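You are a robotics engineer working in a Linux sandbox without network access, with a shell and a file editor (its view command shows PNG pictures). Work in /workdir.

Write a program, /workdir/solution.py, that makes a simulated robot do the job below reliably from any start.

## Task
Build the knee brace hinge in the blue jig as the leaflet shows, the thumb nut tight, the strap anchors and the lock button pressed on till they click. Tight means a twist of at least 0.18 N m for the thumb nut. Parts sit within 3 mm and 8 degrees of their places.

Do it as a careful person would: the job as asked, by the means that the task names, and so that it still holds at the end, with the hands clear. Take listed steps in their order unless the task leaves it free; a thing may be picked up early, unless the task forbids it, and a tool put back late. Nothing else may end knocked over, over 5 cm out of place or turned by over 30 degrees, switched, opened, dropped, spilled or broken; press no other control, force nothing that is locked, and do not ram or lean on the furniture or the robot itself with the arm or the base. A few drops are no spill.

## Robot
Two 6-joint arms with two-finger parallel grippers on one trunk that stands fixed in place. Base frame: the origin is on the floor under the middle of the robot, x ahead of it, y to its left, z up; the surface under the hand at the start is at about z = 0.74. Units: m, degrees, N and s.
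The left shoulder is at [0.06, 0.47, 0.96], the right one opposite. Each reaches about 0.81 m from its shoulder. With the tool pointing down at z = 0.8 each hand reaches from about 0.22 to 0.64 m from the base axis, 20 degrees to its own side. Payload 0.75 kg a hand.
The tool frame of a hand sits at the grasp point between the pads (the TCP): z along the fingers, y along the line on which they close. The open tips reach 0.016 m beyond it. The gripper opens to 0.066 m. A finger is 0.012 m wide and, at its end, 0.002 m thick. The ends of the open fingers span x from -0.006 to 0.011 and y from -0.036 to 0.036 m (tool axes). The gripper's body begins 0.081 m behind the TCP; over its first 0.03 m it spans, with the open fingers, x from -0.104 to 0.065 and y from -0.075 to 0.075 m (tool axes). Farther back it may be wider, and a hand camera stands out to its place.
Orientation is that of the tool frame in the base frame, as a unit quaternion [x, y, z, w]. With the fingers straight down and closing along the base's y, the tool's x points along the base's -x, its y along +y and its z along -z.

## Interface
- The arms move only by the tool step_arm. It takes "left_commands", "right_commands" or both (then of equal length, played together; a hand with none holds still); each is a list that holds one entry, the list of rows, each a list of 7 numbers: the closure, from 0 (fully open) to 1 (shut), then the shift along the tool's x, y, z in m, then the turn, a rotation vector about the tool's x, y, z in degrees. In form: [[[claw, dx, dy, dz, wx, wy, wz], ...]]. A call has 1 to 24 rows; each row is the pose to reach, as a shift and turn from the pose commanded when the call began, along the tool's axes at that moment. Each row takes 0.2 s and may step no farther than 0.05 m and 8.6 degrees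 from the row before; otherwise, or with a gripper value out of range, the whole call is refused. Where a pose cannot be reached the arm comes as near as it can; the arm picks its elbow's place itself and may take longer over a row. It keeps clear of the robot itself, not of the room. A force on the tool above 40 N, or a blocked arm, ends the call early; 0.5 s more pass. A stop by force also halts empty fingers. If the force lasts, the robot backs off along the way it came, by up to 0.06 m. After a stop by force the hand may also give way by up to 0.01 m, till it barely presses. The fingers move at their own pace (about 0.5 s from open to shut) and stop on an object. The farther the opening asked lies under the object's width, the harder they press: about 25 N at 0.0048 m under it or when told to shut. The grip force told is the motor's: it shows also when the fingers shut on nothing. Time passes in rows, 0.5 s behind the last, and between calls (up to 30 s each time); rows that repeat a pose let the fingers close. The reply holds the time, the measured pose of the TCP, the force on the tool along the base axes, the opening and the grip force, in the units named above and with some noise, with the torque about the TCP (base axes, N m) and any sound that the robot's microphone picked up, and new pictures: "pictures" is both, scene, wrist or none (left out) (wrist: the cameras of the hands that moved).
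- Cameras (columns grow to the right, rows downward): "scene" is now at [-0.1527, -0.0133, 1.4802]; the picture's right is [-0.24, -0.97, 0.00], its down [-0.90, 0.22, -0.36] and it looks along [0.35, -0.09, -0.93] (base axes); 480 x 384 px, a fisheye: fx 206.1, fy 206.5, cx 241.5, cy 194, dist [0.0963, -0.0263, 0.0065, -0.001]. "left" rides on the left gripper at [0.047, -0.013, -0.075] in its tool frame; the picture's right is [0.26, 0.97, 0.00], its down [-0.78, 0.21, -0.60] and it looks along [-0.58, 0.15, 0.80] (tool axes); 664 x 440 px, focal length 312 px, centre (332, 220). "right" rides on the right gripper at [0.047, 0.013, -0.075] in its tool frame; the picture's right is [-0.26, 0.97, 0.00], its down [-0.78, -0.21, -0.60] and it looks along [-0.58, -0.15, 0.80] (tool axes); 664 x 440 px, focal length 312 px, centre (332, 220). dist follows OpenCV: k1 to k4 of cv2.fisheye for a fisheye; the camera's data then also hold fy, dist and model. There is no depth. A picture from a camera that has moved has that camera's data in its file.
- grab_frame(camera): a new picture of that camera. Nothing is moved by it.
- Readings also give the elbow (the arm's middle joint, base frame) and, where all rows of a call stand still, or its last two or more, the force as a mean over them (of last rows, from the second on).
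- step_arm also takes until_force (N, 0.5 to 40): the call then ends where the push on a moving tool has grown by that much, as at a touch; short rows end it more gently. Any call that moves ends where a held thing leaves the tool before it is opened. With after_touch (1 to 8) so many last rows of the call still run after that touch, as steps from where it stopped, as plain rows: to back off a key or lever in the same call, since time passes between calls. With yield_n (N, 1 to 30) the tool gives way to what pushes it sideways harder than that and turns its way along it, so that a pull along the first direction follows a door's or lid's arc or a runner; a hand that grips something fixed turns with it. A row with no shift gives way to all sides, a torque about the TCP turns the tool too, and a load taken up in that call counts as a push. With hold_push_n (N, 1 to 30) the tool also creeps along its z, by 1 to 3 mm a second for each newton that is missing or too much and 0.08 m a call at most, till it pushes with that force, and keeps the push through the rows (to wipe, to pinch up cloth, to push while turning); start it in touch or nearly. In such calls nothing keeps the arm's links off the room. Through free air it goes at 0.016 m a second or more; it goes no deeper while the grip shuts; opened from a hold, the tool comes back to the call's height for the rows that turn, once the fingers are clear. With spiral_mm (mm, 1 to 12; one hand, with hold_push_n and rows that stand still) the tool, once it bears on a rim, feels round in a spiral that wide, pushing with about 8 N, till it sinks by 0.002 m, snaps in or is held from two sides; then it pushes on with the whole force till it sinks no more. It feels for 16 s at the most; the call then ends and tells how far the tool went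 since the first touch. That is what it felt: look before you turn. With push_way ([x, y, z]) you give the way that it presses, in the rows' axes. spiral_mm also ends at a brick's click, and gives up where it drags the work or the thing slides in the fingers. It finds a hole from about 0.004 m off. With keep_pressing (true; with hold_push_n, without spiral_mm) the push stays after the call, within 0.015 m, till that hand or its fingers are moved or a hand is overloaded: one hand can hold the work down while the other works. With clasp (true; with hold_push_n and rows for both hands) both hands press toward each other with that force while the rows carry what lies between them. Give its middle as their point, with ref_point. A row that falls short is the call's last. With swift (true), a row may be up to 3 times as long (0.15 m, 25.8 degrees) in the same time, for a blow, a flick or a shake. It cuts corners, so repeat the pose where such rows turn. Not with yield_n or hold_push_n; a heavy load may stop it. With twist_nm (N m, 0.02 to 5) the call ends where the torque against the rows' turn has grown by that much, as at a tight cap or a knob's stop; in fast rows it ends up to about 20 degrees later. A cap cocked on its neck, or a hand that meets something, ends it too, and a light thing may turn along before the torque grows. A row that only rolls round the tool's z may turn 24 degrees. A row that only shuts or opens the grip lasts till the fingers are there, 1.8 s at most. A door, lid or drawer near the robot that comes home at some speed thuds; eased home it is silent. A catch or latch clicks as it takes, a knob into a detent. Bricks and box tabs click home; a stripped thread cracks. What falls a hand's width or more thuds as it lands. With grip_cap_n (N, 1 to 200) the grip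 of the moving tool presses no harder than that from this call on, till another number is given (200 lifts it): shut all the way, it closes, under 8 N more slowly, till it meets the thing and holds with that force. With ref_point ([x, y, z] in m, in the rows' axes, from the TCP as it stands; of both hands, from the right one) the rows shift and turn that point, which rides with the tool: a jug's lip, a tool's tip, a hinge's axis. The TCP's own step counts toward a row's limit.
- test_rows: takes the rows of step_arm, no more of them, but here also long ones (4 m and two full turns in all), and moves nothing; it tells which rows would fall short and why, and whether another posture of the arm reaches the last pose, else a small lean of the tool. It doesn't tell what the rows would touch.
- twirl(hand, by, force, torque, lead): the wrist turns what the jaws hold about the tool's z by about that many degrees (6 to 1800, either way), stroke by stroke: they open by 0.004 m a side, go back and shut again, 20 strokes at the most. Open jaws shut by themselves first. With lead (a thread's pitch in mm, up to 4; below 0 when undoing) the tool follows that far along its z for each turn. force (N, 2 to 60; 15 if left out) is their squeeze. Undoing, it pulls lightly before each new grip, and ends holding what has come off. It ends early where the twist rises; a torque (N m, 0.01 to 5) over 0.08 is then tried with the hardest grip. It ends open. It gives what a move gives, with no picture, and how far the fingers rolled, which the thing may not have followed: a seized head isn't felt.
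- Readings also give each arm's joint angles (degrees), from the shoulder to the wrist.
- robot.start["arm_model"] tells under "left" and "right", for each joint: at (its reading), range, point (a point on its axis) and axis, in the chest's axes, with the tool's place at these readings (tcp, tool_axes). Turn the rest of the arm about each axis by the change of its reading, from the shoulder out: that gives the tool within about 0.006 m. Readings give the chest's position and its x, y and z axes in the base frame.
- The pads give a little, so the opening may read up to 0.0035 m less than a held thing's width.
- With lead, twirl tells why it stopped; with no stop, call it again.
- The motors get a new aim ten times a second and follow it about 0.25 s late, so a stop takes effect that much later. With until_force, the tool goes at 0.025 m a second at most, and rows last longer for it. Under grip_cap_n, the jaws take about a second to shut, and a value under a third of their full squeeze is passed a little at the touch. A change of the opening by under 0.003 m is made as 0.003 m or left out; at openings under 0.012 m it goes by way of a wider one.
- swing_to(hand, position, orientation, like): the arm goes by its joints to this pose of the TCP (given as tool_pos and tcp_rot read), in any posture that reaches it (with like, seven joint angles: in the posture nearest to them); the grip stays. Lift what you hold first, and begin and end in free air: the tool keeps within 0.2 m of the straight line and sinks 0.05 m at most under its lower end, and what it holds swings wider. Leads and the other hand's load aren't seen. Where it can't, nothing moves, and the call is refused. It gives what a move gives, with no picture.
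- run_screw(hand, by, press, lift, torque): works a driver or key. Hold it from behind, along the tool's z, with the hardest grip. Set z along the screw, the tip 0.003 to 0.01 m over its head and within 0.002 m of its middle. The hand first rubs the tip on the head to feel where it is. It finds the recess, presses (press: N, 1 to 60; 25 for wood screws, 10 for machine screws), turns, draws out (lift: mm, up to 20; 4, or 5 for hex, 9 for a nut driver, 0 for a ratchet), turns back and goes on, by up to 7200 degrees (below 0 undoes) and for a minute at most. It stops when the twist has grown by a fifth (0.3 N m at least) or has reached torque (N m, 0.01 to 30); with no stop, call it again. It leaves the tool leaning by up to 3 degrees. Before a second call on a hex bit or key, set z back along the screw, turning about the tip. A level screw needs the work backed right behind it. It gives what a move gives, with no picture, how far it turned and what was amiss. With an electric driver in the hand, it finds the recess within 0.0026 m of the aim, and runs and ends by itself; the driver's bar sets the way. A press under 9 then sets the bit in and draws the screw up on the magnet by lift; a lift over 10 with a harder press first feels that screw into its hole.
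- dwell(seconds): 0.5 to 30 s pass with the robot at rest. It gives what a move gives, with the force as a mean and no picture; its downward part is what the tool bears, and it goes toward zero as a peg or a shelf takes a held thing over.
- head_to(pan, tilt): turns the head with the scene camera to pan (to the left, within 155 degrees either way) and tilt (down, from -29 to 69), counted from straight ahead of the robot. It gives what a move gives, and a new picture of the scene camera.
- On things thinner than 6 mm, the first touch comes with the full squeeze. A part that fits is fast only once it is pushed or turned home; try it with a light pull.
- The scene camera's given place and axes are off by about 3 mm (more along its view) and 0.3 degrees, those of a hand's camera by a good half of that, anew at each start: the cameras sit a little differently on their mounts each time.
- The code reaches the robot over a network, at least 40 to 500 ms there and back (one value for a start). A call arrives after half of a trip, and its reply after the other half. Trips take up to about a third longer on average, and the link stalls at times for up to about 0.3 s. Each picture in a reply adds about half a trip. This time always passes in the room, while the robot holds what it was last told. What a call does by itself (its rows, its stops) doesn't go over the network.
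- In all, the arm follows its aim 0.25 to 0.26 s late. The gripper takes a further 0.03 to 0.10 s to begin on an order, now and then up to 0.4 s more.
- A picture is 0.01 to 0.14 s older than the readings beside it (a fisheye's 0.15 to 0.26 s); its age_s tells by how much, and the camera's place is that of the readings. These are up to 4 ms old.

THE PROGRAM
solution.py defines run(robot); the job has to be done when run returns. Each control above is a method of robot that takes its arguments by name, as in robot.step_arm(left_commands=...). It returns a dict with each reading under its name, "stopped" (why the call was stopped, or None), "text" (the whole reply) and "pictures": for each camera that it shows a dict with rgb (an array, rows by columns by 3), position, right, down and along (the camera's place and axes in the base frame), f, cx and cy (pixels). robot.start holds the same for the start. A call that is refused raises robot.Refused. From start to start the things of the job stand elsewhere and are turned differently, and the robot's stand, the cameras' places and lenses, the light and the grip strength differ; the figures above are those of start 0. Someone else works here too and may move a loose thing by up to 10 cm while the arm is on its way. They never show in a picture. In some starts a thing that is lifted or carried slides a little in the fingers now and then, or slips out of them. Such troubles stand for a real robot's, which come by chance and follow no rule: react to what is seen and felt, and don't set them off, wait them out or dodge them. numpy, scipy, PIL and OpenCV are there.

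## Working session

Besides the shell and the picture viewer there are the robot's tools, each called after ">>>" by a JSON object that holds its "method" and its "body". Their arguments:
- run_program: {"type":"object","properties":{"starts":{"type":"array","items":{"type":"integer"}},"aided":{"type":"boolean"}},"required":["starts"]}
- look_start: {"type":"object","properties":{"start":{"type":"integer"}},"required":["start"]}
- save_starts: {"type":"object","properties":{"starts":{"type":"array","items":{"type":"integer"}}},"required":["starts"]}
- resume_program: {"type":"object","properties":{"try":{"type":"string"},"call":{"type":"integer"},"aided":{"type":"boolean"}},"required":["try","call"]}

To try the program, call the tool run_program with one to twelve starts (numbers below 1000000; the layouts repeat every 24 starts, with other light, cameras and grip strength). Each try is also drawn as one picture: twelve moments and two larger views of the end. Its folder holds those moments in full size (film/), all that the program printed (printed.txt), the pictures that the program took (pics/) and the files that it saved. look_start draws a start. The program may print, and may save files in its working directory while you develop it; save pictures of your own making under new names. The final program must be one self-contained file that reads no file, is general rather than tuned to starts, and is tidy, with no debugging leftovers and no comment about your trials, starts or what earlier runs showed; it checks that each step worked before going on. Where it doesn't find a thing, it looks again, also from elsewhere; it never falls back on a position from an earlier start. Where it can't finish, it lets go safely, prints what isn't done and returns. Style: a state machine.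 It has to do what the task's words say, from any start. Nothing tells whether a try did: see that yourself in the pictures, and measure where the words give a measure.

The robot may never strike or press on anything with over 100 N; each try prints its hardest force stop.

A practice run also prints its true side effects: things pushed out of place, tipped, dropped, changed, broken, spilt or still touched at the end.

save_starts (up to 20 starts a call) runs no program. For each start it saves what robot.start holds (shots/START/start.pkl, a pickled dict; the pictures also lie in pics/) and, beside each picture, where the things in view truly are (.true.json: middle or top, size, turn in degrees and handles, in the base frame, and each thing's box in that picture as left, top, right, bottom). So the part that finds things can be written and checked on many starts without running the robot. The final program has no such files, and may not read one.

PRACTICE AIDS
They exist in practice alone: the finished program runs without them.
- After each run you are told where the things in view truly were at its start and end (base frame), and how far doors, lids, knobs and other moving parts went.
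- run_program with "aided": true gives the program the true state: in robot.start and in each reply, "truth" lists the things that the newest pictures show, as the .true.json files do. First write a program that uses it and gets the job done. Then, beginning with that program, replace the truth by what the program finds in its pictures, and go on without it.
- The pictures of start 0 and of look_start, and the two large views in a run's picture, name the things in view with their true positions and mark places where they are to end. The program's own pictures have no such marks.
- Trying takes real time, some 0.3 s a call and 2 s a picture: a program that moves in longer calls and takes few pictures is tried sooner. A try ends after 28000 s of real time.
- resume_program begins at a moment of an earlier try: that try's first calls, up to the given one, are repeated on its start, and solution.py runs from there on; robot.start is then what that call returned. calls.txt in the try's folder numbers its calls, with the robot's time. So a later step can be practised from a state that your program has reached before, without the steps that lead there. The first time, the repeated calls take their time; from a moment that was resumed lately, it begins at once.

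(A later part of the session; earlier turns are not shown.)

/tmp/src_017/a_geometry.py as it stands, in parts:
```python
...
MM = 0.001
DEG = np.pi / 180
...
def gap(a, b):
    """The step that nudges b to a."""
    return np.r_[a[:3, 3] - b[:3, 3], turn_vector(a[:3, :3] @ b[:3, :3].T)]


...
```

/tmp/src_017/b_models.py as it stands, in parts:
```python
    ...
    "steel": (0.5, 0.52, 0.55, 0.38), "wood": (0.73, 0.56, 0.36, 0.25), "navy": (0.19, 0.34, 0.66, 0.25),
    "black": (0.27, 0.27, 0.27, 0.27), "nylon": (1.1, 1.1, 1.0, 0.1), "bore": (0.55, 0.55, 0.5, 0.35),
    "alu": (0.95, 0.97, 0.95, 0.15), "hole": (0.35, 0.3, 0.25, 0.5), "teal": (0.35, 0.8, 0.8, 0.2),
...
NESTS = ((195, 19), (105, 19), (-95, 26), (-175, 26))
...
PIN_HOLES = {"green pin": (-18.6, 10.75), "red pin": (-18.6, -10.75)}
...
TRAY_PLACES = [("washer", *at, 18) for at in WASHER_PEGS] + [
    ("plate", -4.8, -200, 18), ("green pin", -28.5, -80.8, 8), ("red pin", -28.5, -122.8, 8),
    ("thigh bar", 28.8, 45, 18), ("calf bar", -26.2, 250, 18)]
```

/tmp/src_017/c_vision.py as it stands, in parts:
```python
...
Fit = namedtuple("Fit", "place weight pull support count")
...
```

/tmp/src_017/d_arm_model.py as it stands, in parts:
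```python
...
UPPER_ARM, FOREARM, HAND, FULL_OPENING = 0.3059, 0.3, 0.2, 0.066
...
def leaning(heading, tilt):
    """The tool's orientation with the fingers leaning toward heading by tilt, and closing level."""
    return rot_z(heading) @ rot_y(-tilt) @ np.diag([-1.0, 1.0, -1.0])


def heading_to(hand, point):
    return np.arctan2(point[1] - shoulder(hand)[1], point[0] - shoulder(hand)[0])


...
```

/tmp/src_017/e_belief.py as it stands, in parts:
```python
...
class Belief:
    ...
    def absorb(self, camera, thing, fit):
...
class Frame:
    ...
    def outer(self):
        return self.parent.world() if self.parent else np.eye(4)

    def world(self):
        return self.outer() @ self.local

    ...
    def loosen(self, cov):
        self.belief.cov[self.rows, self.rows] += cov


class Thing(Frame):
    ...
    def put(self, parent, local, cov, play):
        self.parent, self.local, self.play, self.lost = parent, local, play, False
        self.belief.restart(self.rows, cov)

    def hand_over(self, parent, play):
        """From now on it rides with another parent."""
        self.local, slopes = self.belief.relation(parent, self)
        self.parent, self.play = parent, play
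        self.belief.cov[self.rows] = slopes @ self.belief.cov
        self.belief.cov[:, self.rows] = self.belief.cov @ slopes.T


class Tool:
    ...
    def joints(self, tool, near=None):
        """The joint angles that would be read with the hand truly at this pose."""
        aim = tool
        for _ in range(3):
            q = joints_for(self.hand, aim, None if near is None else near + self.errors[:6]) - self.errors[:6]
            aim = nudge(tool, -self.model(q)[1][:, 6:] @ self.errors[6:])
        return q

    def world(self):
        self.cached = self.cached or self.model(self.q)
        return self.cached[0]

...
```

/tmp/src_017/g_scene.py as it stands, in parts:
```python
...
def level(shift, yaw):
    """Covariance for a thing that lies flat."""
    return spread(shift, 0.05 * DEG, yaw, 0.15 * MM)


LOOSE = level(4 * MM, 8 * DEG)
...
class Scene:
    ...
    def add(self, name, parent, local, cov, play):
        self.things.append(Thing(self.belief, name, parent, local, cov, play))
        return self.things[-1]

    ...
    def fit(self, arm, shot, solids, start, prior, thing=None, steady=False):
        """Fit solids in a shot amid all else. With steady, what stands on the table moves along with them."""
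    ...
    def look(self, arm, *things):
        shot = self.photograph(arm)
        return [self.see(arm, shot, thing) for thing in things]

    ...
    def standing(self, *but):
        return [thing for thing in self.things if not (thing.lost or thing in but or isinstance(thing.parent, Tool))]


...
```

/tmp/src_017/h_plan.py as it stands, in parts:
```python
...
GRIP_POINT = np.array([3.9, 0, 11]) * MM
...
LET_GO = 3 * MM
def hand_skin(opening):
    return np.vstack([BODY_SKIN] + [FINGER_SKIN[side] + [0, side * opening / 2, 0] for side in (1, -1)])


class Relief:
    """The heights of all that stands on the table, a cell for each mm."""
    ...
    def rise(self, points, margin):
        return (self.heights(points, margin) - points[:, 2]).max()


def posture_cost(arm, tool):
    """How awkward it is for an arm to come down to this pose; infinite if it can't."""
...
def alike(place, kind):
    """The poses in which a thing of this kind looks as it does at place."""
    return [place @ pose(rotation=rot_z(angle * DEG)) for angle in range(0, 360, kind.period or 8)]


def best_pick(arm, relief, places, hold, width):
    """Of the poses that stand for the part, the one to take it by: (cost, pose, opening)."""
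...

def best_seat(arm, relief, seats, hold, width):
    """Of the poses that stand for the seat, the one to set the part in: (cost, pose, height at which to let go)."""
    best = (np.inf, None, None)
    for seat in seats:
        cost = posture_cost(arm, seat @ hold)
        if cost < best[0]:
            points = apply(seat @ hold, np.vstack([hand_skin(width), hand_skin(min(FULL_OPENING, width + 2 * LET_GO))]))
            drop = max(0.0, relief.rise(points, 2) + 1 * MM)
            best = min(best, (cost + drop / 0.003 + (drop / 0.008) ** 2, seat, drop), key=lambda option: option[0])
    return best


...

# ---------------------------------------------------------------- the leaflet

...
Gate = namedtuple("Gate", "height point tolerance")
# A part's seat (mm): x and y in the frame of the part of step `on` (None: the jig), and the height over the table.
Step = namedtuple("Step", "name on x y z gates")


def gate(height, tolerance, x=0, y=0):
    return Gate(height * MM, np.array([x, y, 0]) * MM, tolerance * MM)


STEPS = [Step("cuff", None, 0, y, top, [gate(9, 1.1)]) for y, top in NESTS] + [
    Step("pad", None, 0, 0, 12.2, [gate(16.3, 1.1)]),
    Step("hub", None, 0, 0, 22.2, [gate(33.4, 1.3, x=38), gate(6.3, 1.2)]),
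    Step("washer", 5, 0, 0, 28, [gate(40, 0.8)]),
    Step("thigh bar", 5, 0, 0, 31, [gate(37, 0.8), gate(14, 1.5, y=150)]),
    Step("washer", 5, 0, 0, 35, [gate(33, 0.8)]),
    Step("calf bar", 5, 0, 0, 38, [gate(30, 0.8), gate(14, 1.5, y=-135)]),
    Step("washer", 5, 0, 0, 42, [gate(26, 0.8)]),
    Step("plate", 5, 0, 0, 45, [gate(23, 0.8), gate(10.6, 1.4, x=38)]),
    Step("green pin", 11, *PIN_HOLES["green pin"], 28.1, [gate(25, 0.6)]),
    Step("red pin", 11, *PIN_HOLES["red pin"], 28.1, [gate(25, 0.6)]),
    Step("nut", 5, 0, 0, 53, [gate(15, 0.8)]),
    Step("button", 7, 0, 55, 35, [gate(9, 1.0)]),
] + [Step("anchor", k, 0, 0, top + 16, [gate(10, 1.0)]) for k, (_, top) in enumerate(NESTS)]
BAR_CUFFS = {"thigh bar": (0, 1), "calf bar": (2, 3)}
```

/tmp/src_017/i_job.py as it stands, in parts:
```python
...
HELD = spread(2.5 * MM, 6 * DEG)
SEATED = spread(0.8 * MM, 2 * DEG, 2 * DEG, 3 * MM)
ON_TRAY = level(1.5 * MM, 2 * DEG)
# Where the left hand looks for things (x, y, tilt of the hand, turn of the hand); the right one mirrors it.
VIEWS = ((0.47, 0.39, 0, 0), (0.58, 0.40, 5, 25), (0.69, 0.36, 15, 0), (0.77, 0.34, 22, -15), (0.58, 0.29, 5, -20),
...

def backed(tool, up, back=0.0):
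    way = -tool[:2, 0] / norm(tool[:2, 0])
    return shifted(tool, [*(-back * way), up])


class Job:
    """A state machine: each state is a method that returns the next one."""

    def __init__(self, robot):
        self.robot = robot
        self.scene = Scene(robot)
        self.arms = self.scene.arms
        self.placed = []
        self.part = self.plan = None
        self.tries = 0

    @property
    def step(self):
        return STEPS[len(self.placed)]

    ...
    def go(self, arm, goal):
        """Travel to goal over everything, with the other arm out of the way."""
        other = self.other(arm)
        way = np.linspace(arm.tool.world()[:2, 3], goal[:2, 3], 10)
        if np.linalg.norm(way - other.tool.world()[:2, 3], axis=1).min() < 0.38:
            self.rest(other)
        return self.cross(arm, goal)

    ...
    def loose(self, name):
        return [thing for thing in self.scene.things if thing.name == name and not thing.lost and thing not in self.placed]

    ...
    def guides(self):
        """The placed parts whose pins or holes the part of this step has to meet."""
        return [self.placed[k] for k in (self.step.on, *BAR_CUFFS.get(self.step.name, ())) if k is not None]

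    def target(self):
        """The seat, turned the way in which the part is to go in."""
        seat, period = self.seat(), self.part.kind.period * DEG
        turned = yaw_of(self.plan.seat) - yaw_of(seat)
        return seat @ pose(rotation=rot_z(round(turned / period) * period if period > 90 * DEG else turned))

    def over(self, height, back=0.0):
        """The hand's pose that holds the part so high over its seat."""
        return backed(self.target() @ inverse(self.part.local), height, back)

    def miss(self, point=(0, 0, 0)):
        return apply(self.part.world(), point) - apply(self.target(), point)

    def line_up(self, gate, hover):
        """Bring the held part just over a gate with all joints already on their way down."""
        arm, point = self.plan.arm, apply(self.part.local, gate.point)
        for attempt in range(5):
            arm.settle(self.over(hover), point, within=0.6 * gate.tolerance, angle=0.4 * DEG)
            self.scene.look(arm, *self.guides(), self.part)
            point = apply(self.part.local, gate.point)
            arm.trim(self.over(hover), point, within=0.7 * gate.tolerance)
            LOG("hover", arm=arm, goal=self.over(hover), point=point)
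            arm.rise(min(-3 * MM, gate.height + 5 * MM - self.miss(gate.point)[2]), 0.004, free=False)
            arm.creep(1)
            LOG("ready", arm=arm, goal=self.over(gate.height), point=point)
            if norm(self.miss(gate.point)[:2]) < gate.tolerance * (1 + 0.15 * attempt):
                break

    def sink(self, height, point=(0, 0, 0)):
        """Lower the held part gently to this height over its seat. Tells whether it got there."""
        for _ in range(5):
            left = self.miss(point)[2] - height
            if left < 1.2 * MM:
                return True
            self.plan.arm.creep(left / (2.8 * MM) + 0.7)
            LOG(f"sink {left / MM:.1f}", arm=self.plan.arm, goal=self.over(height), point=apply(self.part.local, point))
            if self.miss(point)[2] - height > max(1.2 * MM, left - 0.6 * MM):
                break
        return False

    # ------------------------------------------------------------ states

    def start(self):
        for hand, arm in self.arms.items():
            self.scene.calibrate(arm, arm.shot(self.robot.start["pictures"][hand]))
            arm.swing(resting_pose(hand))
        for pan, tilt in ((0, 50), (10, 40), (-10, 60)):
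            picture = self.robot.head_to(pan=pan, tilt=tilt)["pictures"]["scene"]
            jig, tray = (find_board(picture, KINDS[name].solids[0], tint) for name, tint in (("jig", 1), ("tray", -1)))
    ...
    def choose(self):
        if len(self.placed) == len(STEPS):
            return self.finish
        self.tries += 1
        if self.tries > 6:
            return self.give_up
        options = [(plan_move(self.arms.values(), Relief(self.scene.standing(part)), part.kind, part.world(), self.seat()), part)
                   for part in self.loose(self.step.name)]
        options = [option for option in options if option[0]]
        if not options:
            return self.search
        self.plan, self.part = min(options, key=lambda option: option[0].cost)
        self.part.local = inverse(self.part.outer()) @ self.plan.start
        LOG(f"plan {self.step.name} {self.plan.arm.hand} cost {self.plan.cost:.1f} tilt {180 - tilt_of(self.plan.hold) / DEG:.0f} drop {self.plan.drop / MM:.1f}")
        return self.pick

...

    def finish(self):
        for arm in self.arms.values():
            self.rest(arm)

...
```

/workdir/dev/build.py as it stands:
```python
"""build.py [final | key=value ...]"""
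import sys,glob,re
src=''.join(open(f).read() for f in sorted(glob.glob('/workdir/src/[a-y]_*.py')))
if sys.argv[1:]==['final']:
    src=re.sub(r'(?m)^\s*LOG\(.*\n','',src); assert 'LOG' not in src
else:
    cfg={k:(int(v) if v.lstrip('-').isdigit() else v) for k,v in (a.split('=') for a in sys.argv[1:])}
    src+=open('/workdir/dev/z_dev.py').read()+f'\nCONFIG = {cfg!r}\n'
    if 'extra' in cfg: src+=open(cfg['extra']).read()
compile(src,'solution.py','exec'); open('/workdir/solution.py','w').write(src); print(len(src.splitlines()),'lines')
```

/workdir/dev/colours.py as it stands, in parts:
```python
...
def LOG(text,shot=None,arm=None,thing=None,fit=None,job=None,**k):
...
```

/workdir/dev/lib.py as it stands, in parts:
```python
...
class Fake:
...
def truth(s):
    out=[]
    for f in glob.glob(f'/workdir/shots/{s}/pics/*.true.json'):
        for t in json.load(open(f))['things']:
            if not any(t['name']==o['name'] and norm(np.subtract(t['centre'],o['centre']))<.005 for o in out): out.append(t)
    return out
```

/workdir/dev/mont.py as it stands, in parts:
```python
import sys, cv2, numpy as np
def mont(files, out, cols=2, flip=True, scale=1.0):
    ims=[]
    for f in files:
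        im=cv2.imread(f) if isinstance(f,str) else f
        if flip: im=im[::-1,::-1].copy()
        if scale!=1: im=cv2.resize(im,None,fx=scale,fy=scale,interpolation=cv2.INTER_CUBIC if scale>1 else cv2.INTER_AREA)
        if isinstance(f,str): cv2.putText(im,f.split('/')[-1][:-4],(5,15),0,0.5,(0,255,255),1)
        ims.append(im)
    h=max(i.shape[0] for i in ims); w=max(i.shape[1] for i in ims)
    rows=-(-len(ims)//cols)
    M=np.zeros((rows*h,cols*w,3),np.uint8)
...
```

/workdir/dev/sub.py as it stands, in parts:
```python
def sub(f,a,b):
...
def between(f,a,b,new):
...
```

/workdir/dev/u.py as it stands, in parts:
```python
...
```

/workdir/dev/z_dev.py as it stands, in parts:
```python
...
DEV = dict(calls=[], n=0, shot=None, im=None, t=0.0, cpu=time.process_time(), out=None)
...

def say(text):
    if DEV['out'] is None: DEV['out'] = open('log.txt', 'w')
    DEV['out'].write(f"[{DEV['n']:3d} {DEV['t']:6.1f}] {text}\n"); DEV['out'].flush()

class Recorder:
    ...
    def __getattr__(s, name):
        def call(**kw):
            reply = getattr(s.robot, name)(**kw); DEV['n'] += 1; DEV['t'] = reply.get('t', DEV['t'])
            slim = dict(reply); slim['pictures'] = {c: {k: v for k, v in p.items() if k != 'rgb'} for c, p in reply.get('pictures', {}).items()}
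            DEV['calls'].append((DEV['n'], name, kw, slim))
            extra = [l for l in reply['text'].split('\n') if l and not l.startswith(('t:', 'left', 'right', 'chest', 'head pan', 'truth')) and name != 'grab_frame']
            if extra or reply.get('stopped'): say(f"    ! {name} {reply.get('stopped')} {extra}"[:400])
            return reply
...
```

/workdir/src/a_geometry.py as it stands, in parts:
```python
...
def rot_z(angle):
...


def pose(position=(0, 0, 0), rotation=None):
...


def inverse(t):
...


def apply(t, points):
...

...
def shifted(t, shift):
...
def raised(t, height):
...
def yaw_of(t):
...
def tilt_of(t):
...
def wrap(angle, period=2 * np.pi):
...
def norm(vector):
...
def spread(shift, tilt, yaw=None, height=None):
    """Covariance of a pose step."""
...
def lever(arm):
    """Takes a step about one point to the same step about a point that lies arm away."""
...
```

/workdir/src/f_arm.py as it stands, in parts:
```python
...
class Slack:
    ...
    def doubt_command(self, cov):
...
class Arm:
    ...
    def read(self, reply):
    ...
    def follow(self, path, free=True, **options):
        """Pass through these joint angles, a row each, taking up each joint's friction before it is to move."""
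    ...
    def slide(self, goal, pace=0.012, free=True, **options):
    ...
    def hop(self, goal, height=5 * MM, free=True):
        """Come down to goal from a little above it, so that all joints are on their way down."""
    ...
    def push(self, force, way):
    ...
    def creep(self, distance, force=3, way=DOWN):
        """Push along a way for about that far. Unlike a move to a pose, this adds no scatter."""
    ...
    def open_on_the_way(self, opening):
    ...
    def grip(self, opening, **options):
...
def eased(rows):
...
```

```bash
cd /workdir && cat > /tmp/ed.py <<'EOF'
exec(open('/workdir/dev/sub.py').read())
between('h_plan.py','def best_seat(','# ---------------------------------------------------------------- the leaflet','''def best_seat(arm, relief, seats, hold, width, fall):
    """Of the poses that stand for the seat, the one to set the part in: (cost, pose, height at which to let go)."""
    best = (np.inf, None, None)
    for seat in seats:
        cost = posture_cost(arm, seat @ hold)
        if cost < best[0]:
            points = apply(seat @ hold, np.vstack([hand_skin(width), hand_skin(min(FULL_OPENING, width + 2 * LET_GO))]))
            drop = max(0.0, relief.rise(points, 2) + 1 * MM)
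            if drop <= fall:
                best = min(best, (cost + drop / 0.003 + (drop / 0.008) ** 2, seat, drop), key=lambda option: option[0])
    return best


# hold: the tool's pose in the part's frame. start, seat: the part's pose at both ends.
Plan = namedtuple("Plan", "cost arm hold width start opening seat drop")


def plan_move(arms, relief, kind, start, seat, fall):
    """The best way for one of these arms to take a part from start to seat, where it may fall so far; or None."""
    best = None
    starts, seats = alike(start, kind), alike(seat, kind)
    for arm, (way, x, y, z, width), tilt in itertools.product(arms, kind.grips, range(15, 56, 4)):
        hold = pose(np.array([x, y, z]) * MM, leaning(way * DEG, tilt * DEG)) @ pose(-GRIP_POINT)
        cost = tilt / 12 + np.hypot(x - kind.grips[0][1], y - kind.grips[0][2]) / 20
        seat_cost, seat, drop = best_seat(arm, relief, seats, hold, width * MM, fall)
        if cost + seat_cost < (best.cost if best else np.inf):
            pick_cost, start, opening = best_pick(arm, relief, starts, hold, width * MM)
            if cost + seat_cost + pick_cost < (best.cost if best else np.inf):
                best = Plan(cost + seat_cost + pick_cost, arm, hold, width * MM, start, opening, seat, drop)
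    return best


def plan_relay(arms, relief, kind, start, seat, fall, spots):
    """The first half of the best way by one of these spots, where the part is set down and taken anew; or None."""
    best = (np.inf, None)
    outline = np.vstack([solid.skin(5 * MM) for solid in kind.solids])
    for spot, angle in itertools.product(spots, range(0, kind.period or 1, 15)):
        spot = spot @ pose(rotation=rot_z(angle * DEG))
        second = relief.rise(apply(spot, outline), 6) < 1 * MM and plan_move(arms, relief, kind, spot, seat, fall)
        first = second and second.cost < best[0] and plan_move(arms, relief, kind, start, spot, 3 * MM)
        if first and first.cost + second.cost < best[0]:
            best = (first.cost + second.cost, first)
    return best[1]


def swivelled(tool, centre, angle):
    """A pose turned about the upright through centre."""
    return pose(centre, rot_z(angle)) @ shifted(tool, -centre)


def sweep(arm, relief, tool, centre, sense, opening):
    """How far a hand can swivel about the upright through centre, to the left (sense 1) or to the right (-1)."""
    skin = hand_skin(opening)
    for steps in range(14):
        turned = swivelled(tool, centre, sense * steps * 4 * DEG)
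        if posture_cost(arm, turned) > 3.5 or relief.rise(apply(turned, skin), 1) > 0:
            break
    return (steps - 1) * 4 * DEG


# hold: the tool's pose at the beginning of a stroke, from the nut's middle along the base's axes.
Stroke = namedtuple("Stroke", "arm hold angle")


def plan_stroke(arms, relief, nut):
    """The longest stroke by which one of these arms can turn the nut at this pose."""
    strokes = []
    for arm, tilt in itertools.product(arms, range(30, 56, 5)):
        centre = nut[:3, 3]
        tool = pose(centre + [0, 0, 20 * MM], leaning(heading_to(arm.hand, centre), tilt * DEG)) @ pose(-GRIP_POINT)
        left, right = (sweep(arm, relief, tool, centre, sense, 0.048) for sense in (1, -1))
        strokes.append(Stroke(arm, shifted(swivelled(tool, centre, left), -centre), left + right))
    return max(strokes, key=lambda stroke: stroke.angle)


''')
between('i_job.py','    def target(self):','    # ------------------------------------------------------------ states','''    def target(self):
        """Where the held part is going, turned the way in which it is to go in."""
        if self.relay:
            return self.scene.tray.world() @ self.relay[0]
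        seat, period = self.seat(), self.part.kind.period * DEG
        turned = yaw_of(self.plan.seat) - yaw_of(seat)
        return seat @ pose(rotation=rot_z(round(turned / period) * period if period > 90 * DEG else turned))

    def over(self, height, back=0.0):
        """The hand's pose that holds the part so high over its seat."""
        return backed(shifted(self.target(), self.aside) @ inverse(self.part.local), height, back)

    def miss(self, point=(0, 0, 0)):
        return apply(self.part.world(), point) - apply(self.target(), point) - self.aside

    def come_down(self, arm, goal, point, tolerance, roof=np.inf):
        """Bring a point of the hand down onto its place at goal. Each try scatters anew, so it tries until one is good."""
        def miss():
            return apply(arm.tool.world(), point) - apply(goal, point)

        above = min(4 * MM, roof - 3 * MM)
        for attempt in range(10):
            within = tolerance * (0.75 + 0.08 * attempt)
            arm.hop(raised(goal, above), min(5 * MM, roof - above), roof == np.inf)
            LOG("hop", arm=arm, goal=goal, point=point)
            if norm(miss()[:2]) < within + 0.2 * MM and miss()[2] > -1 * MM:
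                self.sink(arm, goal, point)
                if norm(miss()[:2]) < within + 0.1 * MM:
                    return True
        return False

    def sink(self, arm, goal, point):
        """Lower a point of the hand gently to its height at goal. Tells whether it got there."""
        def height():
            return (apply(arm.tool.world(), point) - apply(goal, point))[2]

        stalls = 0
        while height() > 1 * MM and stalls < 2:
            before = height()
            arm.creep(before)
            LOG(f"sink {before / MM:.1f}", arm=arm, goal=goal, point=point)
            stalls += before - height() < 0.35 * before
        return height() <= 1 * MM

    def enter(self, gate, roof):
        """Lower the held part through a gate, lower than roof all the while. Tells whether it went in."""
        part, arm = self.part, self.plan.arm
        depth = max(gate.height - 6 * MM, self.plan.drop)
        for attempt, aside in enumerate(SEARCH):
            if attempt:
                self.aside = rot_z(heading_of(arm.tool.world())) @ [*aside, 0] * MM
                arm.rise(min(8 * MM, roof - self.miss(gate.point)[2]), free=False)
                part.loosen(0.1 * HELD)
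            elif roof < np.inf:
                self.sink(arm, self.over(gate.height + 3 * MM), apply(part.local, gate.point))
            else:
                arm.slide(self.over(gate.height + 9 * MM), 0.009)
            self.scene.look(arm, *self.guides(), part)
            point = apply(part.local, gate.point)
            LOG(f"gate {aside}", arm=arm, goal=self.over(gate.height), point=point)
            if roof == np.inf or attempt or norm(self.miss(gate.point)[:2]) > gate.tolerance:
                self.come_down(arm, self.over(gate.height + 1.5 * MM), point, gate.tolerance, roof - gate.height - 1.5 * MM)
            self.sink(arm, self.over(depth), point)
            part.loosen(0.1 * HELD)
            self.scene.look(arm, part)
            LOG("entered", arm=arm, goal=self.over(depth), point=apply(part.local, gate.point))
            if self.miss(gate.point)[2] < depth + 3 * MM:
                return True
        return False

    def turn_nut(self, arm, angle, **options):
        """Swivel the hand that holds the nut to the right, pressing lightly. Tells how far it got."""
        start, centre, q, path = arm.tool.world(), self.part.world()[:3, 3], arm.tool.q, []
        for share in eased(angle / (4.5 * DEG)):
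            q = arm.tool.joints(swivelled(start, centre, -share * angle), q)
            path.append(q)
        stopped = arm.follow(path, False, **arm.push(3, DOWN), **options)
        arm.slack.doubt_command(spread(0.5 * MM, 0.0, height=4 * MM))
        turned = wrap(heading_of(start) - heading_of(arm.tool.world()))
        LOG(f"turned {turned / DEG:.0f} of {angle / DEG:.0f} torque {arm.reply[arm.hand + '_ft_torque']}", arm=arm, goal=swivelled(start, centre, -turned))
        return stopped

''')
between('i_job.py','        options = [(plan_move(self.arms','    def finish(','''        options = []
        for relay, part in itertools.product((False, True), self.loose(self.step.name)):
            if not (relay and options):
                task = (self.arms.values(), Relief(self.scene.standing(part)), part.kind, part.world(), self.seat(), self.step.fall * MM)
                plan = plan_relay(*task, [self.scene.tray.world() @ spot for spot in RELAY_SPOTS]) if relay else plan_move(*task)
                options += [(plan, part, relay)] if plan else []
        if not options:
            return self.search
        self.plan, self.part, relay = min(options, key=lambda option: option[0].cost)
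        self.relay = [inverse(self.scene.tray.world()) @ self.plan.seat] if relay else []
        self.aside = np.zeros(3)
        self.part.local = inverse(self.part.outer()) @ self.plan.start
        LOG(f"plan {self.step.name} {self.plan.arm.hand} cost {self.plan.cost:.1f} tilt {180 - tilt_of(self.plan.hold) / DEG:.0f} drop {self.plan.drop / MM:.1f} relay {relay}")
        return self.pick

    def pick(self):
        part, plan, arm = self.part, self.plan, self.plan.arm

        def grasp(up=0.0, back=0.0):
            return backed(part.world() @ plan.hold, up, back)

        arm.open_on_the_way(plan.opening)
        self.go(arm, grasp(0.055, 0.035))
        for near in (False, True):
            if near:
                arm.slide(grasp(0.017))
            if not self.scene.look(arm, part)[0]:
                part.lost = True
                arm.rise(0.03)
                return self.search
            moved = gap(part.world(), plan.start)
            if norm(moved[:3]) > 0.01 or norm(moved[3:]) > 10 * DEG:
                return self.choose
        self.come_down(arm, grasp(), GRIP_POINT, 1.5 * MM)
        LOG("grasp", arm=arm, goal=grasp())
        arm.grip(0, grip_cap_n=GRIP_FORCE.get(part.name, 200))
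        LOG(f"  opening {arm.opening / MM:.1f} of {plan.width / MM:.0f}")
        if not plan.width - 7 * MM < arm.opening < plan.width + 2 * MM:
            arm.grip(plan.opening)
            arm.rise(0.04)
            part.loosen(part.play)
            return self.choose
        part.hand_over(arm.tool, HELD)
        part.loosen(np.diag(np.square([0.4 * MM, 1.5 * MM, 0.4 * MM, 0.7 * DEG, 0.7 * DEG, 0.7 * DEG])))
        across = lever(GRIP_POINT - inverse(plan.hold)[:3, 3])[1] / (0.3 * MM)
        self.scene.belief.absorb(arm.tool, part, Fit(inverse(plan.hold), np.outer(across, across), np.zeros(6), 1, 1))
        arm.rise(0.03, free=False)
        return self.set_down if self.relay else self.place

    def set_down(self):
        """Leave the part on the tray, to be taken by another grip."""
        part, plan, arm = self.part, self.plan, self.plan.arm
        self.go(arm, self.over(0.025))
        self.scene.look(arm, part)
        self.come_down(arm, self.over(plan.drop), part.local[:3, 3], 3 * MM)
        arm.grip(plan.width + 2 * LET_GO)
        part.put(self.scene.tray, self.relay[0], level(2 * MM, 3 * DEG), LOOSE)
        arm.rise(0.04, free=False)
        return self.choose

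    def place(self):
        part, plan, arm, gates = self.part, self.plan, self.plan.arm, self.step.gates
        self.go(arm, self.over(gates[0].height + 0.025, 0.03))
        self.scene.look(arm, *self.guides(), part)
        roof = np.inf
        for gate in gates:
            if not self.enter(gate, roof):
                return self.give_up
            roof = gate.height - 4 * MM
        self.sink(arm, self.over(plan.drop), part.local[:3, 3])
        LOG("seat", arm=arm, goal=self.over(plan.drop), point=part.local[:3, 3])
        return self.release

    def release(self):
        part, plan, arm = self.part, self.plan, self.plan.arm
        arm.grip(plan.width + 2 * LET_GO)
        part.put(self.scene.jig, inverse(self.scene.jig.world()) @ self.target(), spread(0.6 * MM, 0.3 * DEG, 1 * DEG, 0.3 * MM), SEATED)
        arm.rise(max(0.02, self.step.gates[0].height - plan.drop + 0.01), free=False)
        arm.open_on_the_way(FULL_OPENING)
        self.go(arm, backed(arm.tool.world(), 0.015, 0.04))
        seen = self.scene.look(arm, part)
        LOG(f"placed {part.name} {seen} {(gap(part.world(), self.target()) / ([MM] * 3 + [DEG] * 3)).round(1)}")
        self.placed.append(part)
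        self.tries = 0
        return self.choose

''')
between('i_job.py','def backed(','class Job','''def heading_of(tool):
    return np.arctan2(-tool[1, 0], -tool[0, 0])


def backed(tool, up, back=0.0):
    return shifted(tool, rot_z(heading_of(tool)) @ [-back, 0, up])


''')
sub('i_job.py','''        self.tries = 0

    @property''','''        self.relay = []
        self.aside = np.zeros(3)
        self.tries = 0

    @property''')
sub('i_job.py','''# Where the left hand looks''','''GRIP_FORCE = {"pad": 7}
RELAY_SPOTS = [pose([0, y * MM, 7.3 * MM]) for y in (20, 60)]
# Where to try a part that doesn't go in: mm along and across the hand's direction.
SEARCH = ((0, 0), (-1.7, 0), (1.7, 0), (0, 1.5), (0, -1.5), (-3.2, 0), (3.2, 0), (0, 0))
# Where the left hand looks''')
between('h_plan.py',"# A part's seat (mm)",'BAR_CUFFS','''# A part's seat (mm): x and y in the frame of the part of step `on` (None: the jig), and the height over the table.
# fall: from how far above its seat it may be left to slide down.
Step = namedtuple("Step", "name on x y z fall gates")


def gate(height, tolerance, x=0, y=0):
    return Gate(height * MM, np.array([x, y, 0]) * MM, tolerance * MM)


STEPS = [Step("cuff", None, 0, y, top, 4, [gate(9, 1.1)]) for y, top in NESTS] + [
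    Step("pad", None, 0, 0, 12.2, 11, [gate(16.3, 1.1)]),
    Step("hub", None, 0, 0, 22.2, 3, [gate(33.4, 1.3, x=38), gate(6.3, 1.2)]),
    Step("washer", 5, 0, 0, 28, 16, [gate(40, 0.8)]),
    Step("thigh bar", 5, 0, 0, 31, 8, [gate(37, 0.8), gate(14, 1.5, y=150)]),
    Step("washer", 5, 0, 0, 35, 16, [gate(33, 0.8)]),
    Step("calf bar", 5, 0, 0, 38, 8, [gate(30, 0.8), gate(14, 1.5, y=-135)]),
    Step("washer", 5, 0, 0, 42, 16, [gate(26, 0.8)]),
    Step("plate", 5, 0, 0, 45, 6, [gate(23, 0.8), gate(10.6, 1.4, x=38)]),
    Step("green pin", 11, *PIN_HOLES["green pin"], 28.1, 12, [gate(25, 0.6)]),
    Step("red pin", 11, *PIN_HOLES["red pin"], 28.1, 12, [gate(25, 0.6)]),
    Step("nut", 5, 0, 0, 53, 5, [gate(15, 0.8)]),
    Step("button", 7, 0, 55, 35, 2, [gate(9, 1.0)]),
] + [Step("anchor", k, 0, 0, top + 16, 2, [gate(10, 1.0)]) for k, (_, top) in enumerate(NESTS)]
''')
sub('b_models.py','"nylon": (1.1, 1.1, 1.0, 0.1)','"nylon": (1.0, 1.0, 0.91, 0.17)')
EOF
python3 /tmp/ed.py; cat dev/t_plan.py; cat dev/colours.py | head -20
```

```text
from lib import *
FX=pickle.load(open('dev/fixtures.pkl','rb'))
NM={'padded cuff':'cuff','round knee pad':'pad','hinge hub':'hub','thumb nut':'nut','lock button':'button','strap anchor':'anchor'}
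for s in map(int,sys.argv[1:]):
    t0=time.time(); d=pickle.load(open(f'shots/{s}/start.pkl','rb')); sc=Scene(Fake(d)); c=np.eye(6)*1e-6
    jig=sc.add('jig',None,FX[s][0],c,c); tray=sc.add('tray',None,FX[s][1],c,c)
    for n,*at in TRAY_PLACES: sc.add(n,tray,pose(np.array(at)*MM),c,c)
    for t in truth(s):
        if t['name'] in NM:
            P=pose([*t['centre'][:2],.74],rot_z((t['yaw']+90)*DEG)); sc.add(NM[t['name']],None,P@pose([-.0075*(t['name']=='hinge hub'),0,0]),c,c)
    placed={}; out=[]
    for k,st in enumerate(STEPS):
        seat=jig.world()@pose(apply(placed[st.on].local if st.on in placed else pose([0,NESTS[st.on][0]*MM if st.name=='anchor' else 0,0]),[st.x*MM,st.y*MM,0])*[1,1,0]+[0,0,st.z*MM])
        ps=[(plan_move(sc.arms.values(),Relief([o for o in sc.things if o is not p]),p.kind,p.world(),seat),p) for p in sc.things if p.name==st.name and p.parent is not jig]
        ok=[x for x in ps if x[0]]
        if not ok: out.append(f'{st.name[:5]}:{"NONE" if ps else "-"}'); p=sc.add(st.name,jig,inverse(jig.world())@seat,c,c); placed[k]=p; continue
        pl,p=min(ok,key=lambda x:x[0].cost); p.put(jig,inverse(jig.world())@seat,c,c); placed[k]=p
        hd=lambda T:np.arctan2(T[1,2],T[0,2])/DEG
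        out.append(f'{st.name[:5]}:{pl.arm.hand[0]} c{pl.cost:.0f} t{180-tilt_of(pl.hold)/DEG:.0f} {hd(pl.start@pl.hold):.0f}>{hd(pl.seat@pl.hold):.0f} d{pl.drop/MM:.0f}')
    print(s,round(time.time()-t0),' | '.join(out))
import sys; sys.path.insert(0,'/workdir/dev')
exec(open('/workdir/dev/rp.py').read().split('if __name__')[0])
S={}
def LOG(text,shot=None,arm=None,thing=None,fit=None,job=None,**k):
    if job is not None: LOG.job=job
    if shot is None or fit.support<.7 or fit.count<15: return
    view=inverse(arm.camera.world()); sc=LOG.job.scene
    th=[(thing.kind.solids,fit.place)]+[(o.kind.solids,view@o.world()) for o in sc.things if o is not thing and not o.lost]+[(s,view@a.tool.world()@p) for a in sc.arms.values() for s,p in a.fingers()]+[(TABLE,view@pose([.69,0,.74]))]
    sk=Sketch(shot,th); px=np.dstack(np.meshgrid(np.arange(2,662,3.),np.arange(2,438,3.))); hit=sk.cast(px.reshape(-1,2))[0].reshape(px.shape[:2]); col=shot.colours(px)
    h=(hit+1).astype(np.uint8); core=cv2.erode(h,np.ones((3,3)))==cv2.dilate(h,np.ones((3,3)))
    own=np.array([p[0] for p in sk.pieces]+[-1])[hit]==0
    for c in np.unique(sk.colours[hit[core&own]]):
        m=core&own&(sk.colours[hit]==c)
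        if m.sum()>3: v=col[m]; S.setdefault((list(COLOURS)[c],thing.name),[]).append(v[np.random.permutation(len(v))[:60]])
for r in sys.argv[1:]: replay(r,'003_survey')
for (c,n),v in sorted(S.items()):
    a=np.vstack(v); m=np.median(a,0); b=a@m/(m@m); off=a-b[:,None]*m
    print(f'{c:11s}{n:10s} n{len(v):3d} have {COLOURS[c]} med {m.round(2)} bright 10/90 {np.percentile(b,[10,90]).round(2)} off {np.percentile(np.linalg.norm(off,axis=1),[50,90]).round(3)}')
```

```bash
cd /workdir && cat > dev/t_plan.py <<'EOF'
from lib import *
FX=pickle.load(open('dev/fixtures.pkl','rb'))
NM={'padded cuff':'cuff','round knee pad':'pad','hinge hub':'hub','thumb nut':'nut','lock button':'button','strap anchor':'anchor'}
first=int(sys.argv[1])
hd=lambda T:np.arctan2(T[1,2],T[0,2])/DEG
for s in map(int,sys.argv[2:]):
    t0=time.time(); d=pickle.load(open(f'shots/{s}/start.pkl','rb')); sc=Scene(Fake(d)); c=np.eye(6)*1e-6
    jig=sc.add('jig',None,FX[s][0],c,c); tray=sc.add('tray',None,FX[s][1],c,c); A=sc.arms.values()
    for n,*at in TRAY_PLACES: sc.add(n,tray,pose(np.array(at)*MM),c,c)
    for t in truth(s):
        if t['name'] in NM:
            P=pose([*t['centre'][:2],.74],rot_z((t['yaw']+90)*DEG)); sc.add(NM[t['name']],None,P@pose([-.0075*(t['name']=='hinge hub'),0,0]),c,c)
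    placed={}; out=[f'{jig.world()[:2,3].round(3)} {yaw_of(jig.world())/DEG:.0f}']
    for k,st in enumerate(STEPS):
        seat=jig.world()@pose(apply(placed[st.on].local if st.on in placed else pose([0,NESTS[st.on][0]*MM if st.name=='anchor' else 0,0]),[st.x*MM,st.y*MM,0])*[1,1,0]+[0,0,st.z*MM])
        cand=[p for p in sc.things if p.name==st.name and p.parent is not jig]
        if not cand:
            cand=[sc.add(st.name,None,pose([.62,.33*(-1 if st.name in('nut','button') or k>17 else 1),.74]),c,c)]; out.append('?')
        if k<first: p=cand[0]; p.put(jig,inverse(jig.world())@seat,c,c); placed[k]=p; continue
        R=lambda p:Relief([o for o in sc.things if o is not p])
        ok=[x for x in [(plan_move(A,R(p),p.kind,p.world(),seat,st.fall*MM),p) for p in cand] if x[0]]
        if not ok:
            p=cand[0]; pl=plan_relay(A,R(p),p.kind,p.world(),seat,st.fall*MM,[tray.world()@sp for sp in RELAY_SPOTS])
            if pl:
                out.append(f'relay:{pl.arm.hand[0]} c{pl.cost:.0f} t{180-tilt_of(pl.hold)/DEG:.0f}'); p.put(None,pl.seat,c,c); ok=[(plan_move(A,R(p),p.kind,p.world(),seat,st.fall*MM),p)]
        if not ok: out.append(f'{st.name[:5]}:NONE'); p=cand[0]; p.put(jig,inverse(jig.world())@seat,c,c); placed[k]=p; continue
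        pl,p=min(ok,key=lambda x:x[0].cost)
        out.append(f'{st.name[:5]}:{pl.arm.hand[0]} c{pl.cost:.0f} t{180-tilt_of(pl.hold)/DEG:.0f} {hd(pl.start@pl.hold):.0f}>{hd(pl.seat@pl.hold):.0f} d{pl.drop/MM:.0f}')
        if st.name=='nut':
            sk=plan_stroke(A,R(p),seat); out.append(f'stroke {sk.arm.hand[0]} t{180-tilt_of(sk.hold)/DEG:.0f} {sk.angle/DEG:.0f}')
        p.put(jig,inverse(jig.world())@seat,c,c); placed[k]=p
    print(s,round(time.time()-t0),' | '.join(out))
EOF
python3 dev/t_plan.py 14 0 1 2 3 4 5 6 7 8 9 & python3 dev/t_plan.py 14 10 11 12 13 14 15 16 17 18 19; wait
```

```text
0 1 [0.586 0.016] -1 | nut:r c5 t43 -8>44 d0 | stroke l t50 88 | butto:NONE | ancho:l c2 t15 11>-1 d0 | ? | ancho:l c2 t23 0>-1 d0 | ? | ancho:r c3 t31 0>-1 d0 | ? | ancho:r c1 t15 0>-1 d0
1 1 [0.586 0.01 ] -1 | nut:r c5 t43 37>44 d0 | stroke l t45 80 | ? | relay:r c2 t15 | butto:l c4 t35 -75>-1 d0 | ancho:l c1 t15 -12>-1 d0 | ? | ancho:l c2 t23 0>-1 d0 | ? | ancho:r c3 t31 0>-1 d0 | ? | ancho:r c1 t15 0>-1 d0
2 1 [0.595 0.008] 0 | nut:r c4 t43 32>45 d0 | stroke l t50 72 | relay:r c5 t43 | butto:l c5 t35 -75>0 d0 | ? | ancho:l c1 t15 0>0 d0 | ? | ancho:l c3 t27 0>0 d0 | ? | ancho:r c3 t31 0>0 d0 | ? | ancho:r c1 t15 0>0 d0
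3 1 [0.589 0.01 ] -1 | nut:r c5 t43 -8>44 d0 | stroke l t50 80 | relay:r c2 t15 | butto:l c4 t35 -79>-1 d0 | ? | ancho:l c1 t15 0>-1 d0 | ? | ancho:l c2 t23 0>-1 d0 | ? | ancho:r c3 t31 0>-1 d0 | ? | ancho:r c1 t15 0>-1 d0
4 1 [0.586 0.011] 0 | nut:r c5 t43 44>45 d0 | stroke l t45 80 | relay:r c2 t15 | butto:l c4 t35 -75>0 d0 | ? | ancho:l c1 t15 0>0 d0 | ? | ancho:l c2 t23 0>0 d0 | ? | ancho:r c3 t31 0>0 d0 | ? | ancho:r c1 t15 0>0 d0
5 1 [0.589 0.013] -1 | nut:r c5 t43 64>44 d0 | stroke l t50 80 | relay:r c6 t43 | butto:l c4 t35 -73>-1 d0 | ? | ancho:l c1 t15 0>-1 d0 | ? | ancho:l c2 t23 0>-1 d0 | ? | ancho:r c3 t31 0>-1 d0 | ? | ancho:r c1 t15 0>-1 d0
6 1 [0.592 0.01 ] -1 | nut:r c4 t43 33>44 d0 | stroke l t50 80 | relay:r c1 t15 | butto:l c5 t35 -90>-1 d0 | ? | ancho:l c1 t15 0>-1 d0 | ? | ancho:l c2 t23 0>-1 d0 | ? | ancho:r c3 t31 0>-1 d0 | ? | ancho:r c1 t15 0>-1 d0
7 1 [0.601 0.01 ] -1 | nut:r c4 t47 13>44 d0 | stroke l t50 72 | relay:r c2 t23 | butto:l c5 t39 -118>-1 d0 | ? | ancho:l c1 t15 0>-1 d0 | ? | ancho:l c3 t27 0>-1 d0 | ? | ancho:r c4 t31 0>-1 d0 | ? | ancho:r c2 t15 0>-1 d0
8 1 [0.592 0.004] -1 | nut:r c5 t47 46>44 d0 | stroke l t50 72 | relay:r c2 t23 | butto:l c5 t39 -119>-1 d0 | ? | ancho:l c1 t15 0>-1 d0 | ? | ancho:l c3 t27 0>-1 d0 | ? | ancho:r c3 t31 0>-1 d0 | ? | ancho:r c1 t15 0>-1 d0
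9 1 [0.586 0.013] -1 | nut:r c4 t43 21>44 d0 | stroke l t45 80 | relay:r c3 t23 | butto:l c4 t31 -74>-1 d0 | ? | ancho:l c1 t15 0>-1 d0 | ? | ancho:l c2 t23 0>-1 d0 | ? | ancho:r c3 t31 0>-1 d0 | ? | ancho:r c1 t15 0>-1 d0
10 1 [0.586 0.007] -1 | nut:r c4 t39 2>44 d0 | stroke l t50 80 | relay:r c2 t15 | butto:l c4 t31 -35>-1 d0 | ? | ancho:l c1 t15 0>-1 d0 | ? | ancho:l c2 t23 0>-1 d0 | ? | ancho:r c3 t27 0>-1 d0 | ? | ancho:r c1 t15 0>-1 d0
11 1 [0.59  0.061] -1 | nut:r c8 t51 39>44 d0 | stroke l t40 96 | ? | relay:r c3 t19 | butto:l c2 t23 -46>-1 d0 | ancho:l c1 t15 10>-1 d0 | ? | ancho:l c2 t15 0>-1 d0 | ? | ancho:r c6 t51 0>-1 d0 | ? | ancho:r c2 t23 0>-1 d0
12 1 [0.589 0.013] -1 | nut:r c5 t43 37>44 d0 | stroke l t50 80 | relay:r c1 t15 | butto:l c5 t35 -120>-1 d0 | ancho:l c1 t15 -5>-1 d0 | ? | ancho:l c2 t23 0>-1 d0 | ? | ancho:r c3 t31 0>-1 d0 | ? | ancho:r c1 t15 0>-1 d0
13 1 [0.58  0.017] 0 | nut:r c5 t43 -4>45 d0 | stroke l t45 88 | relay:r c2 t15 | butto:l c3 t31 -32>0 d0 | ? | ancho:l c1 t15 0>0 d0 | ? | ancho:l c2 t19 0>0 d0 | ? | ancho:r c3 t31 0>0 d0 | ? | ancho:r c1 t15 0>0 d0
14 1 [0.586 0.007] -1 | nut:r c5 t39 47>44 d0 | stroke l t50 80 | relay:r c2 t23 | butto:l c5 t35 -110>-1 d0 | ? | ancho:l c1 t15 0>-1 d0 | ? | ancho:l c2 t23 0>-1 d0 | ? | ancho:r c3 t27 0>-1 d0 | ? | ancho:r c1 t15 0>-1 d0
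15 1 [0.583 0.004] -1 | nut:r c4 t39 15>44 d0 | stroke l t50 80 | relay:r c7 t43 | butto:l c4 t35 -71>-1 d0 | ? | ancho:l c1 t15 0>-1 d0 | ? | ancho:l c2 t23 0>-1 d0 | ? | ancho:r c3 t27 0>-1 d0 | ? | ancho:r c1 t15 0>-1 d0
16 1 [0.592 0.011] 0 | nut:r c4 t43 15>45 d0 | stroke l t50 80 | relay:r c3 t23 | butto:l c4 t35 -30>0 d0 | ? | ancho:l c1 t15 0>0 d0 | ? | ancho:l c2 t23 0>0 d0 | ? | ancho:r c3 t31 0>0 d0 | ? | ancho:r c1 t15 0>0 d0
17 1 [0.595 0.008] 0 | nut:r c5 t43 -0>45 d0 | stroke l t50 72 | relay:r c3 t23 | butto:l c5 t39 -119>0 d0 | ancho:l c2 t15 6>0 d0 | ? | ancho:l c3 t27 0>0 d0 | ? | ancho:r c3 t31 0>0 d0 | ? | ancho:r c1 t15 0>0 d0
18 1 [0.586 0.013] -1 | nut:r c7 t51 1>14 d0 | stroke l t45 80 | relay:r c2 t19 | butto:l c4 t31 -44>-1 d0 | ? | ancho:l c1 t15 0>-1 d0 | ? | ancho:l c2 t23 0>-1 d0 | ? | ancho:r c3 t31 0>-1 d0 | ? | ancho:r c1 t15 0>-1 d0
19 1 [0.589 0.022] -1 | nut:r c5 t47 7>44 d0 | stroke l t50 88 | relay:r c2 t15 | butto:l c3 t31 -42>-1 d0 | ? | ancho:l c1 t15 0>-1 d0 | ? | ancho:l c2 t19 0>-1 d0 | ? | ancho:r c4 t31 0>-1 d0 | ? | ancho:r c2 t15 0>-1 d0
```

```bash
cd /workdir && python3 - <<'EOF'
s=open('dev/z_dev.py').read()
s=s.replace("""            slim = dict(reply);""","""            if reply.get('truth'): DEV['truth'] = reply['truth']
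            slim = dict(reply);""")
s=s.replace("""'head pan', 'truth')) and name""","""'head pan', 'truth', 'pictures')) and name""")
s=s.replace("""    say(text)

def run""","""        T = DEV.get('truth'); T = T.get('things', T) if isinstance(T, dict) else T
        if T and thing.name not in ('jig', 'tray'):
            W = arm.camera.world() @ fit.place; near = [t for t in T if thing.name.split()[0] in t['name'] and norm(np.subtract(t['centre'], W[:3, 3])) < 0.13]
            if near:
                t = min(near, key=lambda t: norm(np.subtract(t['centre'], W[:3, 3])))
                text += f" | seen {(W[:3, 3] / MM).round(1)} true {t['centre'][:2]} foot {t['foot_top_z'][0]} yaw {t['yaw']} tilt {t['tilt']}"
    say(text)

def run""")
open('dev/z_dev.py','w').write(s)
EOF
cat > /tmp/x.py <<'EOF'
old_place = Job.place
def place(self):
    part, plan, arm, gate = self.part, self.plan, self.plan.arm, self.step.gates[0]
    if part.name != 'nut':
        nxt = old_place(self)
        return self.press if nxt == self.release else nxt
    self.go(arm, self.over(gate.height + 0.025, 0.03))
    self.scene.look(arm, *self.guides(), part)
    arm.slide(self.over(gate.height + 9 * MM), 0.009)
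    self.scene.look(arm, *self.guides(), part)
    self.come_down(arm, self.over(gate.height + 1.5 * MM), part.local[:3, 3], 0.7 * MM)
    self.sink(arm, self.over(0), part.local[:3, 3])
    self.scene.look(arm, part)
    return self.first_turn
def first_turn(self):
    part, plan, arm = self.part, self.plan, self.plan.arm
    relief = Relief(self.scene.standing())
    self.turn_nut(arm, max(12 * DEG, sweep(arm, relief, arm.tool.world(), part.world()[:3, 3], -1, 0.036)))
    self.scene.look(arm, part)
    arm.grip(0.048)
    part.hand_over(self.scene.jig, SEATED)
    arm.rise(0.04, free=False)
    self.go(arm, backed(arm.tool.world(), 0.015, 0.04))
    self.scene.look(arm, part)
    self.stroke = plan_stroke(self.arms.values(), Relief(self.scene.standing(part)), self.seat())
    arm = self.stroke.arm; arm.open_on_the_way(0.048)
    self.go(arm, backed(shifted(self.stroke.hold, part.world()[:3, 3]), 0.04, 0.02))
    self.strokes = 0
    return self.screw
def screw(self):
    part, arm = self.part, self.stroke.arm
    goal = lambda: shifted(self.stroke.hold, part.world()[:3, 3])
    if self.strokes == 0:
        self.scene.look(arm, part)
        self.come_down(arm, goal(), GRIP_POINT, 1.2 * MM)
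    self.scene.look(arm, part)
    LOG(f"stroke {self.strokes} height {(part.world() - self.seat())[2, 3] / MM:.1f}", arm=arm, goal=goal())
    arm.grip(0)
    LOG(f"gripped torque {arm.reply[arm.hand + '_ft_torque']}", arm=arm, goal=goal())
    stopped = self.turn_nut(arm, self.stroke.angle, twist_nm=0.3)
    arm.grip(0.048)
    LOG(f"opened torque {arm.reply[arm.hand + '_ft_torque']}")
    start, centre, q, path = arm.tool.world(), part.world()[:3, 3], arm.tool.q, []
    back = wrap(heading_of(goal()) - heading_of(start))
    for share in eased(back / (6.5 * DEG)):
        q = arm.tool.joints(swivelled(goal(), centre, -(1 - share) * back), q); path.append(q)
    arm.follow(path)
    part.local = part.local @ pose(rotation=rot_z(-back))
    part.loosen(spread(0.4 * MM, 0.5 * DEG, 5 * DEG, 0.5 * MM))
    self.strokes += 1
    if self.strokes >= DEV.get('strokes', 12): raise StopIteration
    return self.screw
Job.place, Job.first_turn, Job.screw = place, first_turn, screw
Job.relay = []; Job.aside = np.zeros(3)
EOF
python3 dev/build.py snap=/workdir/runs/017_start3/snap/725_choose.pkl extra=/tmp/x.py strokes=10
```

```text
1839 lines
```

>>> {"method": "resume_program", "body": {"try": "017_start3", "call": 725, "aided": true}}

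```text
start 3: the program ran to its end; ended at 1234 s after 71 calls; force stops 0; side effects: none; picture: runs/019_start3/film.png
truly, at the start (base frame, m): round knee pad middle [0.646, 0.34, 0.745], turned -89.0 degrees; hinge hub middle [0.699, 0.429, 0.763], turned -84.0 degrees; nylon washer middle [0.454, -0.035, 0.759], turned -94.0 degrees; long thigh bar middle [0.467, 0.134, 0.764], turned -94.0 degrees; nylon washer middle [0.398, -0.031, 0.759], turned -94.0 degrees; short calf bar middle [0.413, 0.146, 0.76], turned -94.0 degrees; nylon washer middle [0.45, -0.095, 0.759], turned -94.0 degrees; angle plate middle [0.415, -0.212, 0.762], turned -94.0 degrees; green stop pin middle [0.393, -0.091, 0.765], turned -94.0 degrees; red stop pin middle [0.39, -0.133, 0.765], turned -94.0 degrees; padded cuff middle [0.441, 0.339, 0.753], turned -90.0 degrees; padded cuff middle [0.4, 0.458, 0.753], turned -93.0 degrees; padded cuff middle [0.452, -0.327, 0.753], turned -83.0 degrees; padded cuff middle [0.458, -0.455, 0.753], turned -69.0 degrees; thumb nut middle [0.628, -0.289, 0.752], turned -53.0 degrees; lock button middle [0.665, -0.355, 0.747], turned -51.0 degrees
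truly, at the end (base frame, m): long thigh bar middle [0.592, 0.114, 0.778], turned -91.0 degrees; short calf bar middle [0.592, -0.084, 0.78], turned -89.0 degrees; angle plate middle [0.599, 0.01, 0.789], turned -90.0 degrees; padded cuff middle [0.592, 0.205, 0.772], turned -90.0 degrees; padded cuff middle [0.591, 0.115, 0.772], turned -90.0 degrees; padded cuff middle [0.593, -0.165, 0.779], turned -90.0 degrees; padded cuff middle [0.591, -0.085, 0.779], turned -90.0 degrees; lock button middle [0.665, -0.355, 0.747], turned -51.0 degrees; strap anchor middle [0.55, 0.361, 0.747], turned -116.0 degrees; strap anchor middle [0.598, -0.344, 0.747], turned -91.0 degrees; strap anchor middle [0.569, -0.419, 0.747], turned -96.0 degrees; knee brace hinge leaflet middle [0.833, 0.084, 0.873], turned -93.0 degrees; hinge parts board middle [0.432, -0.004, 0.752], turned -94.0 degrees
Traceback (most recent call last):
  File "solution.py", line 1778, in run
    job.run(state)
    ~~~~~~~^^^^^^^
  File "solution.py", line 1416, in run
    state = state()
  File "solution.py", line 1832, in screw
    arm.follow(path)
    ~~~~~~~~~~^^^^^^
  File "solution.py", line 957, in follow
    path = [start, *path, path[-1]]
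                          ~~~~^^^^
IndexError: list index out of range

placed 14 t 1233.8 calls 796 cpu 4
```

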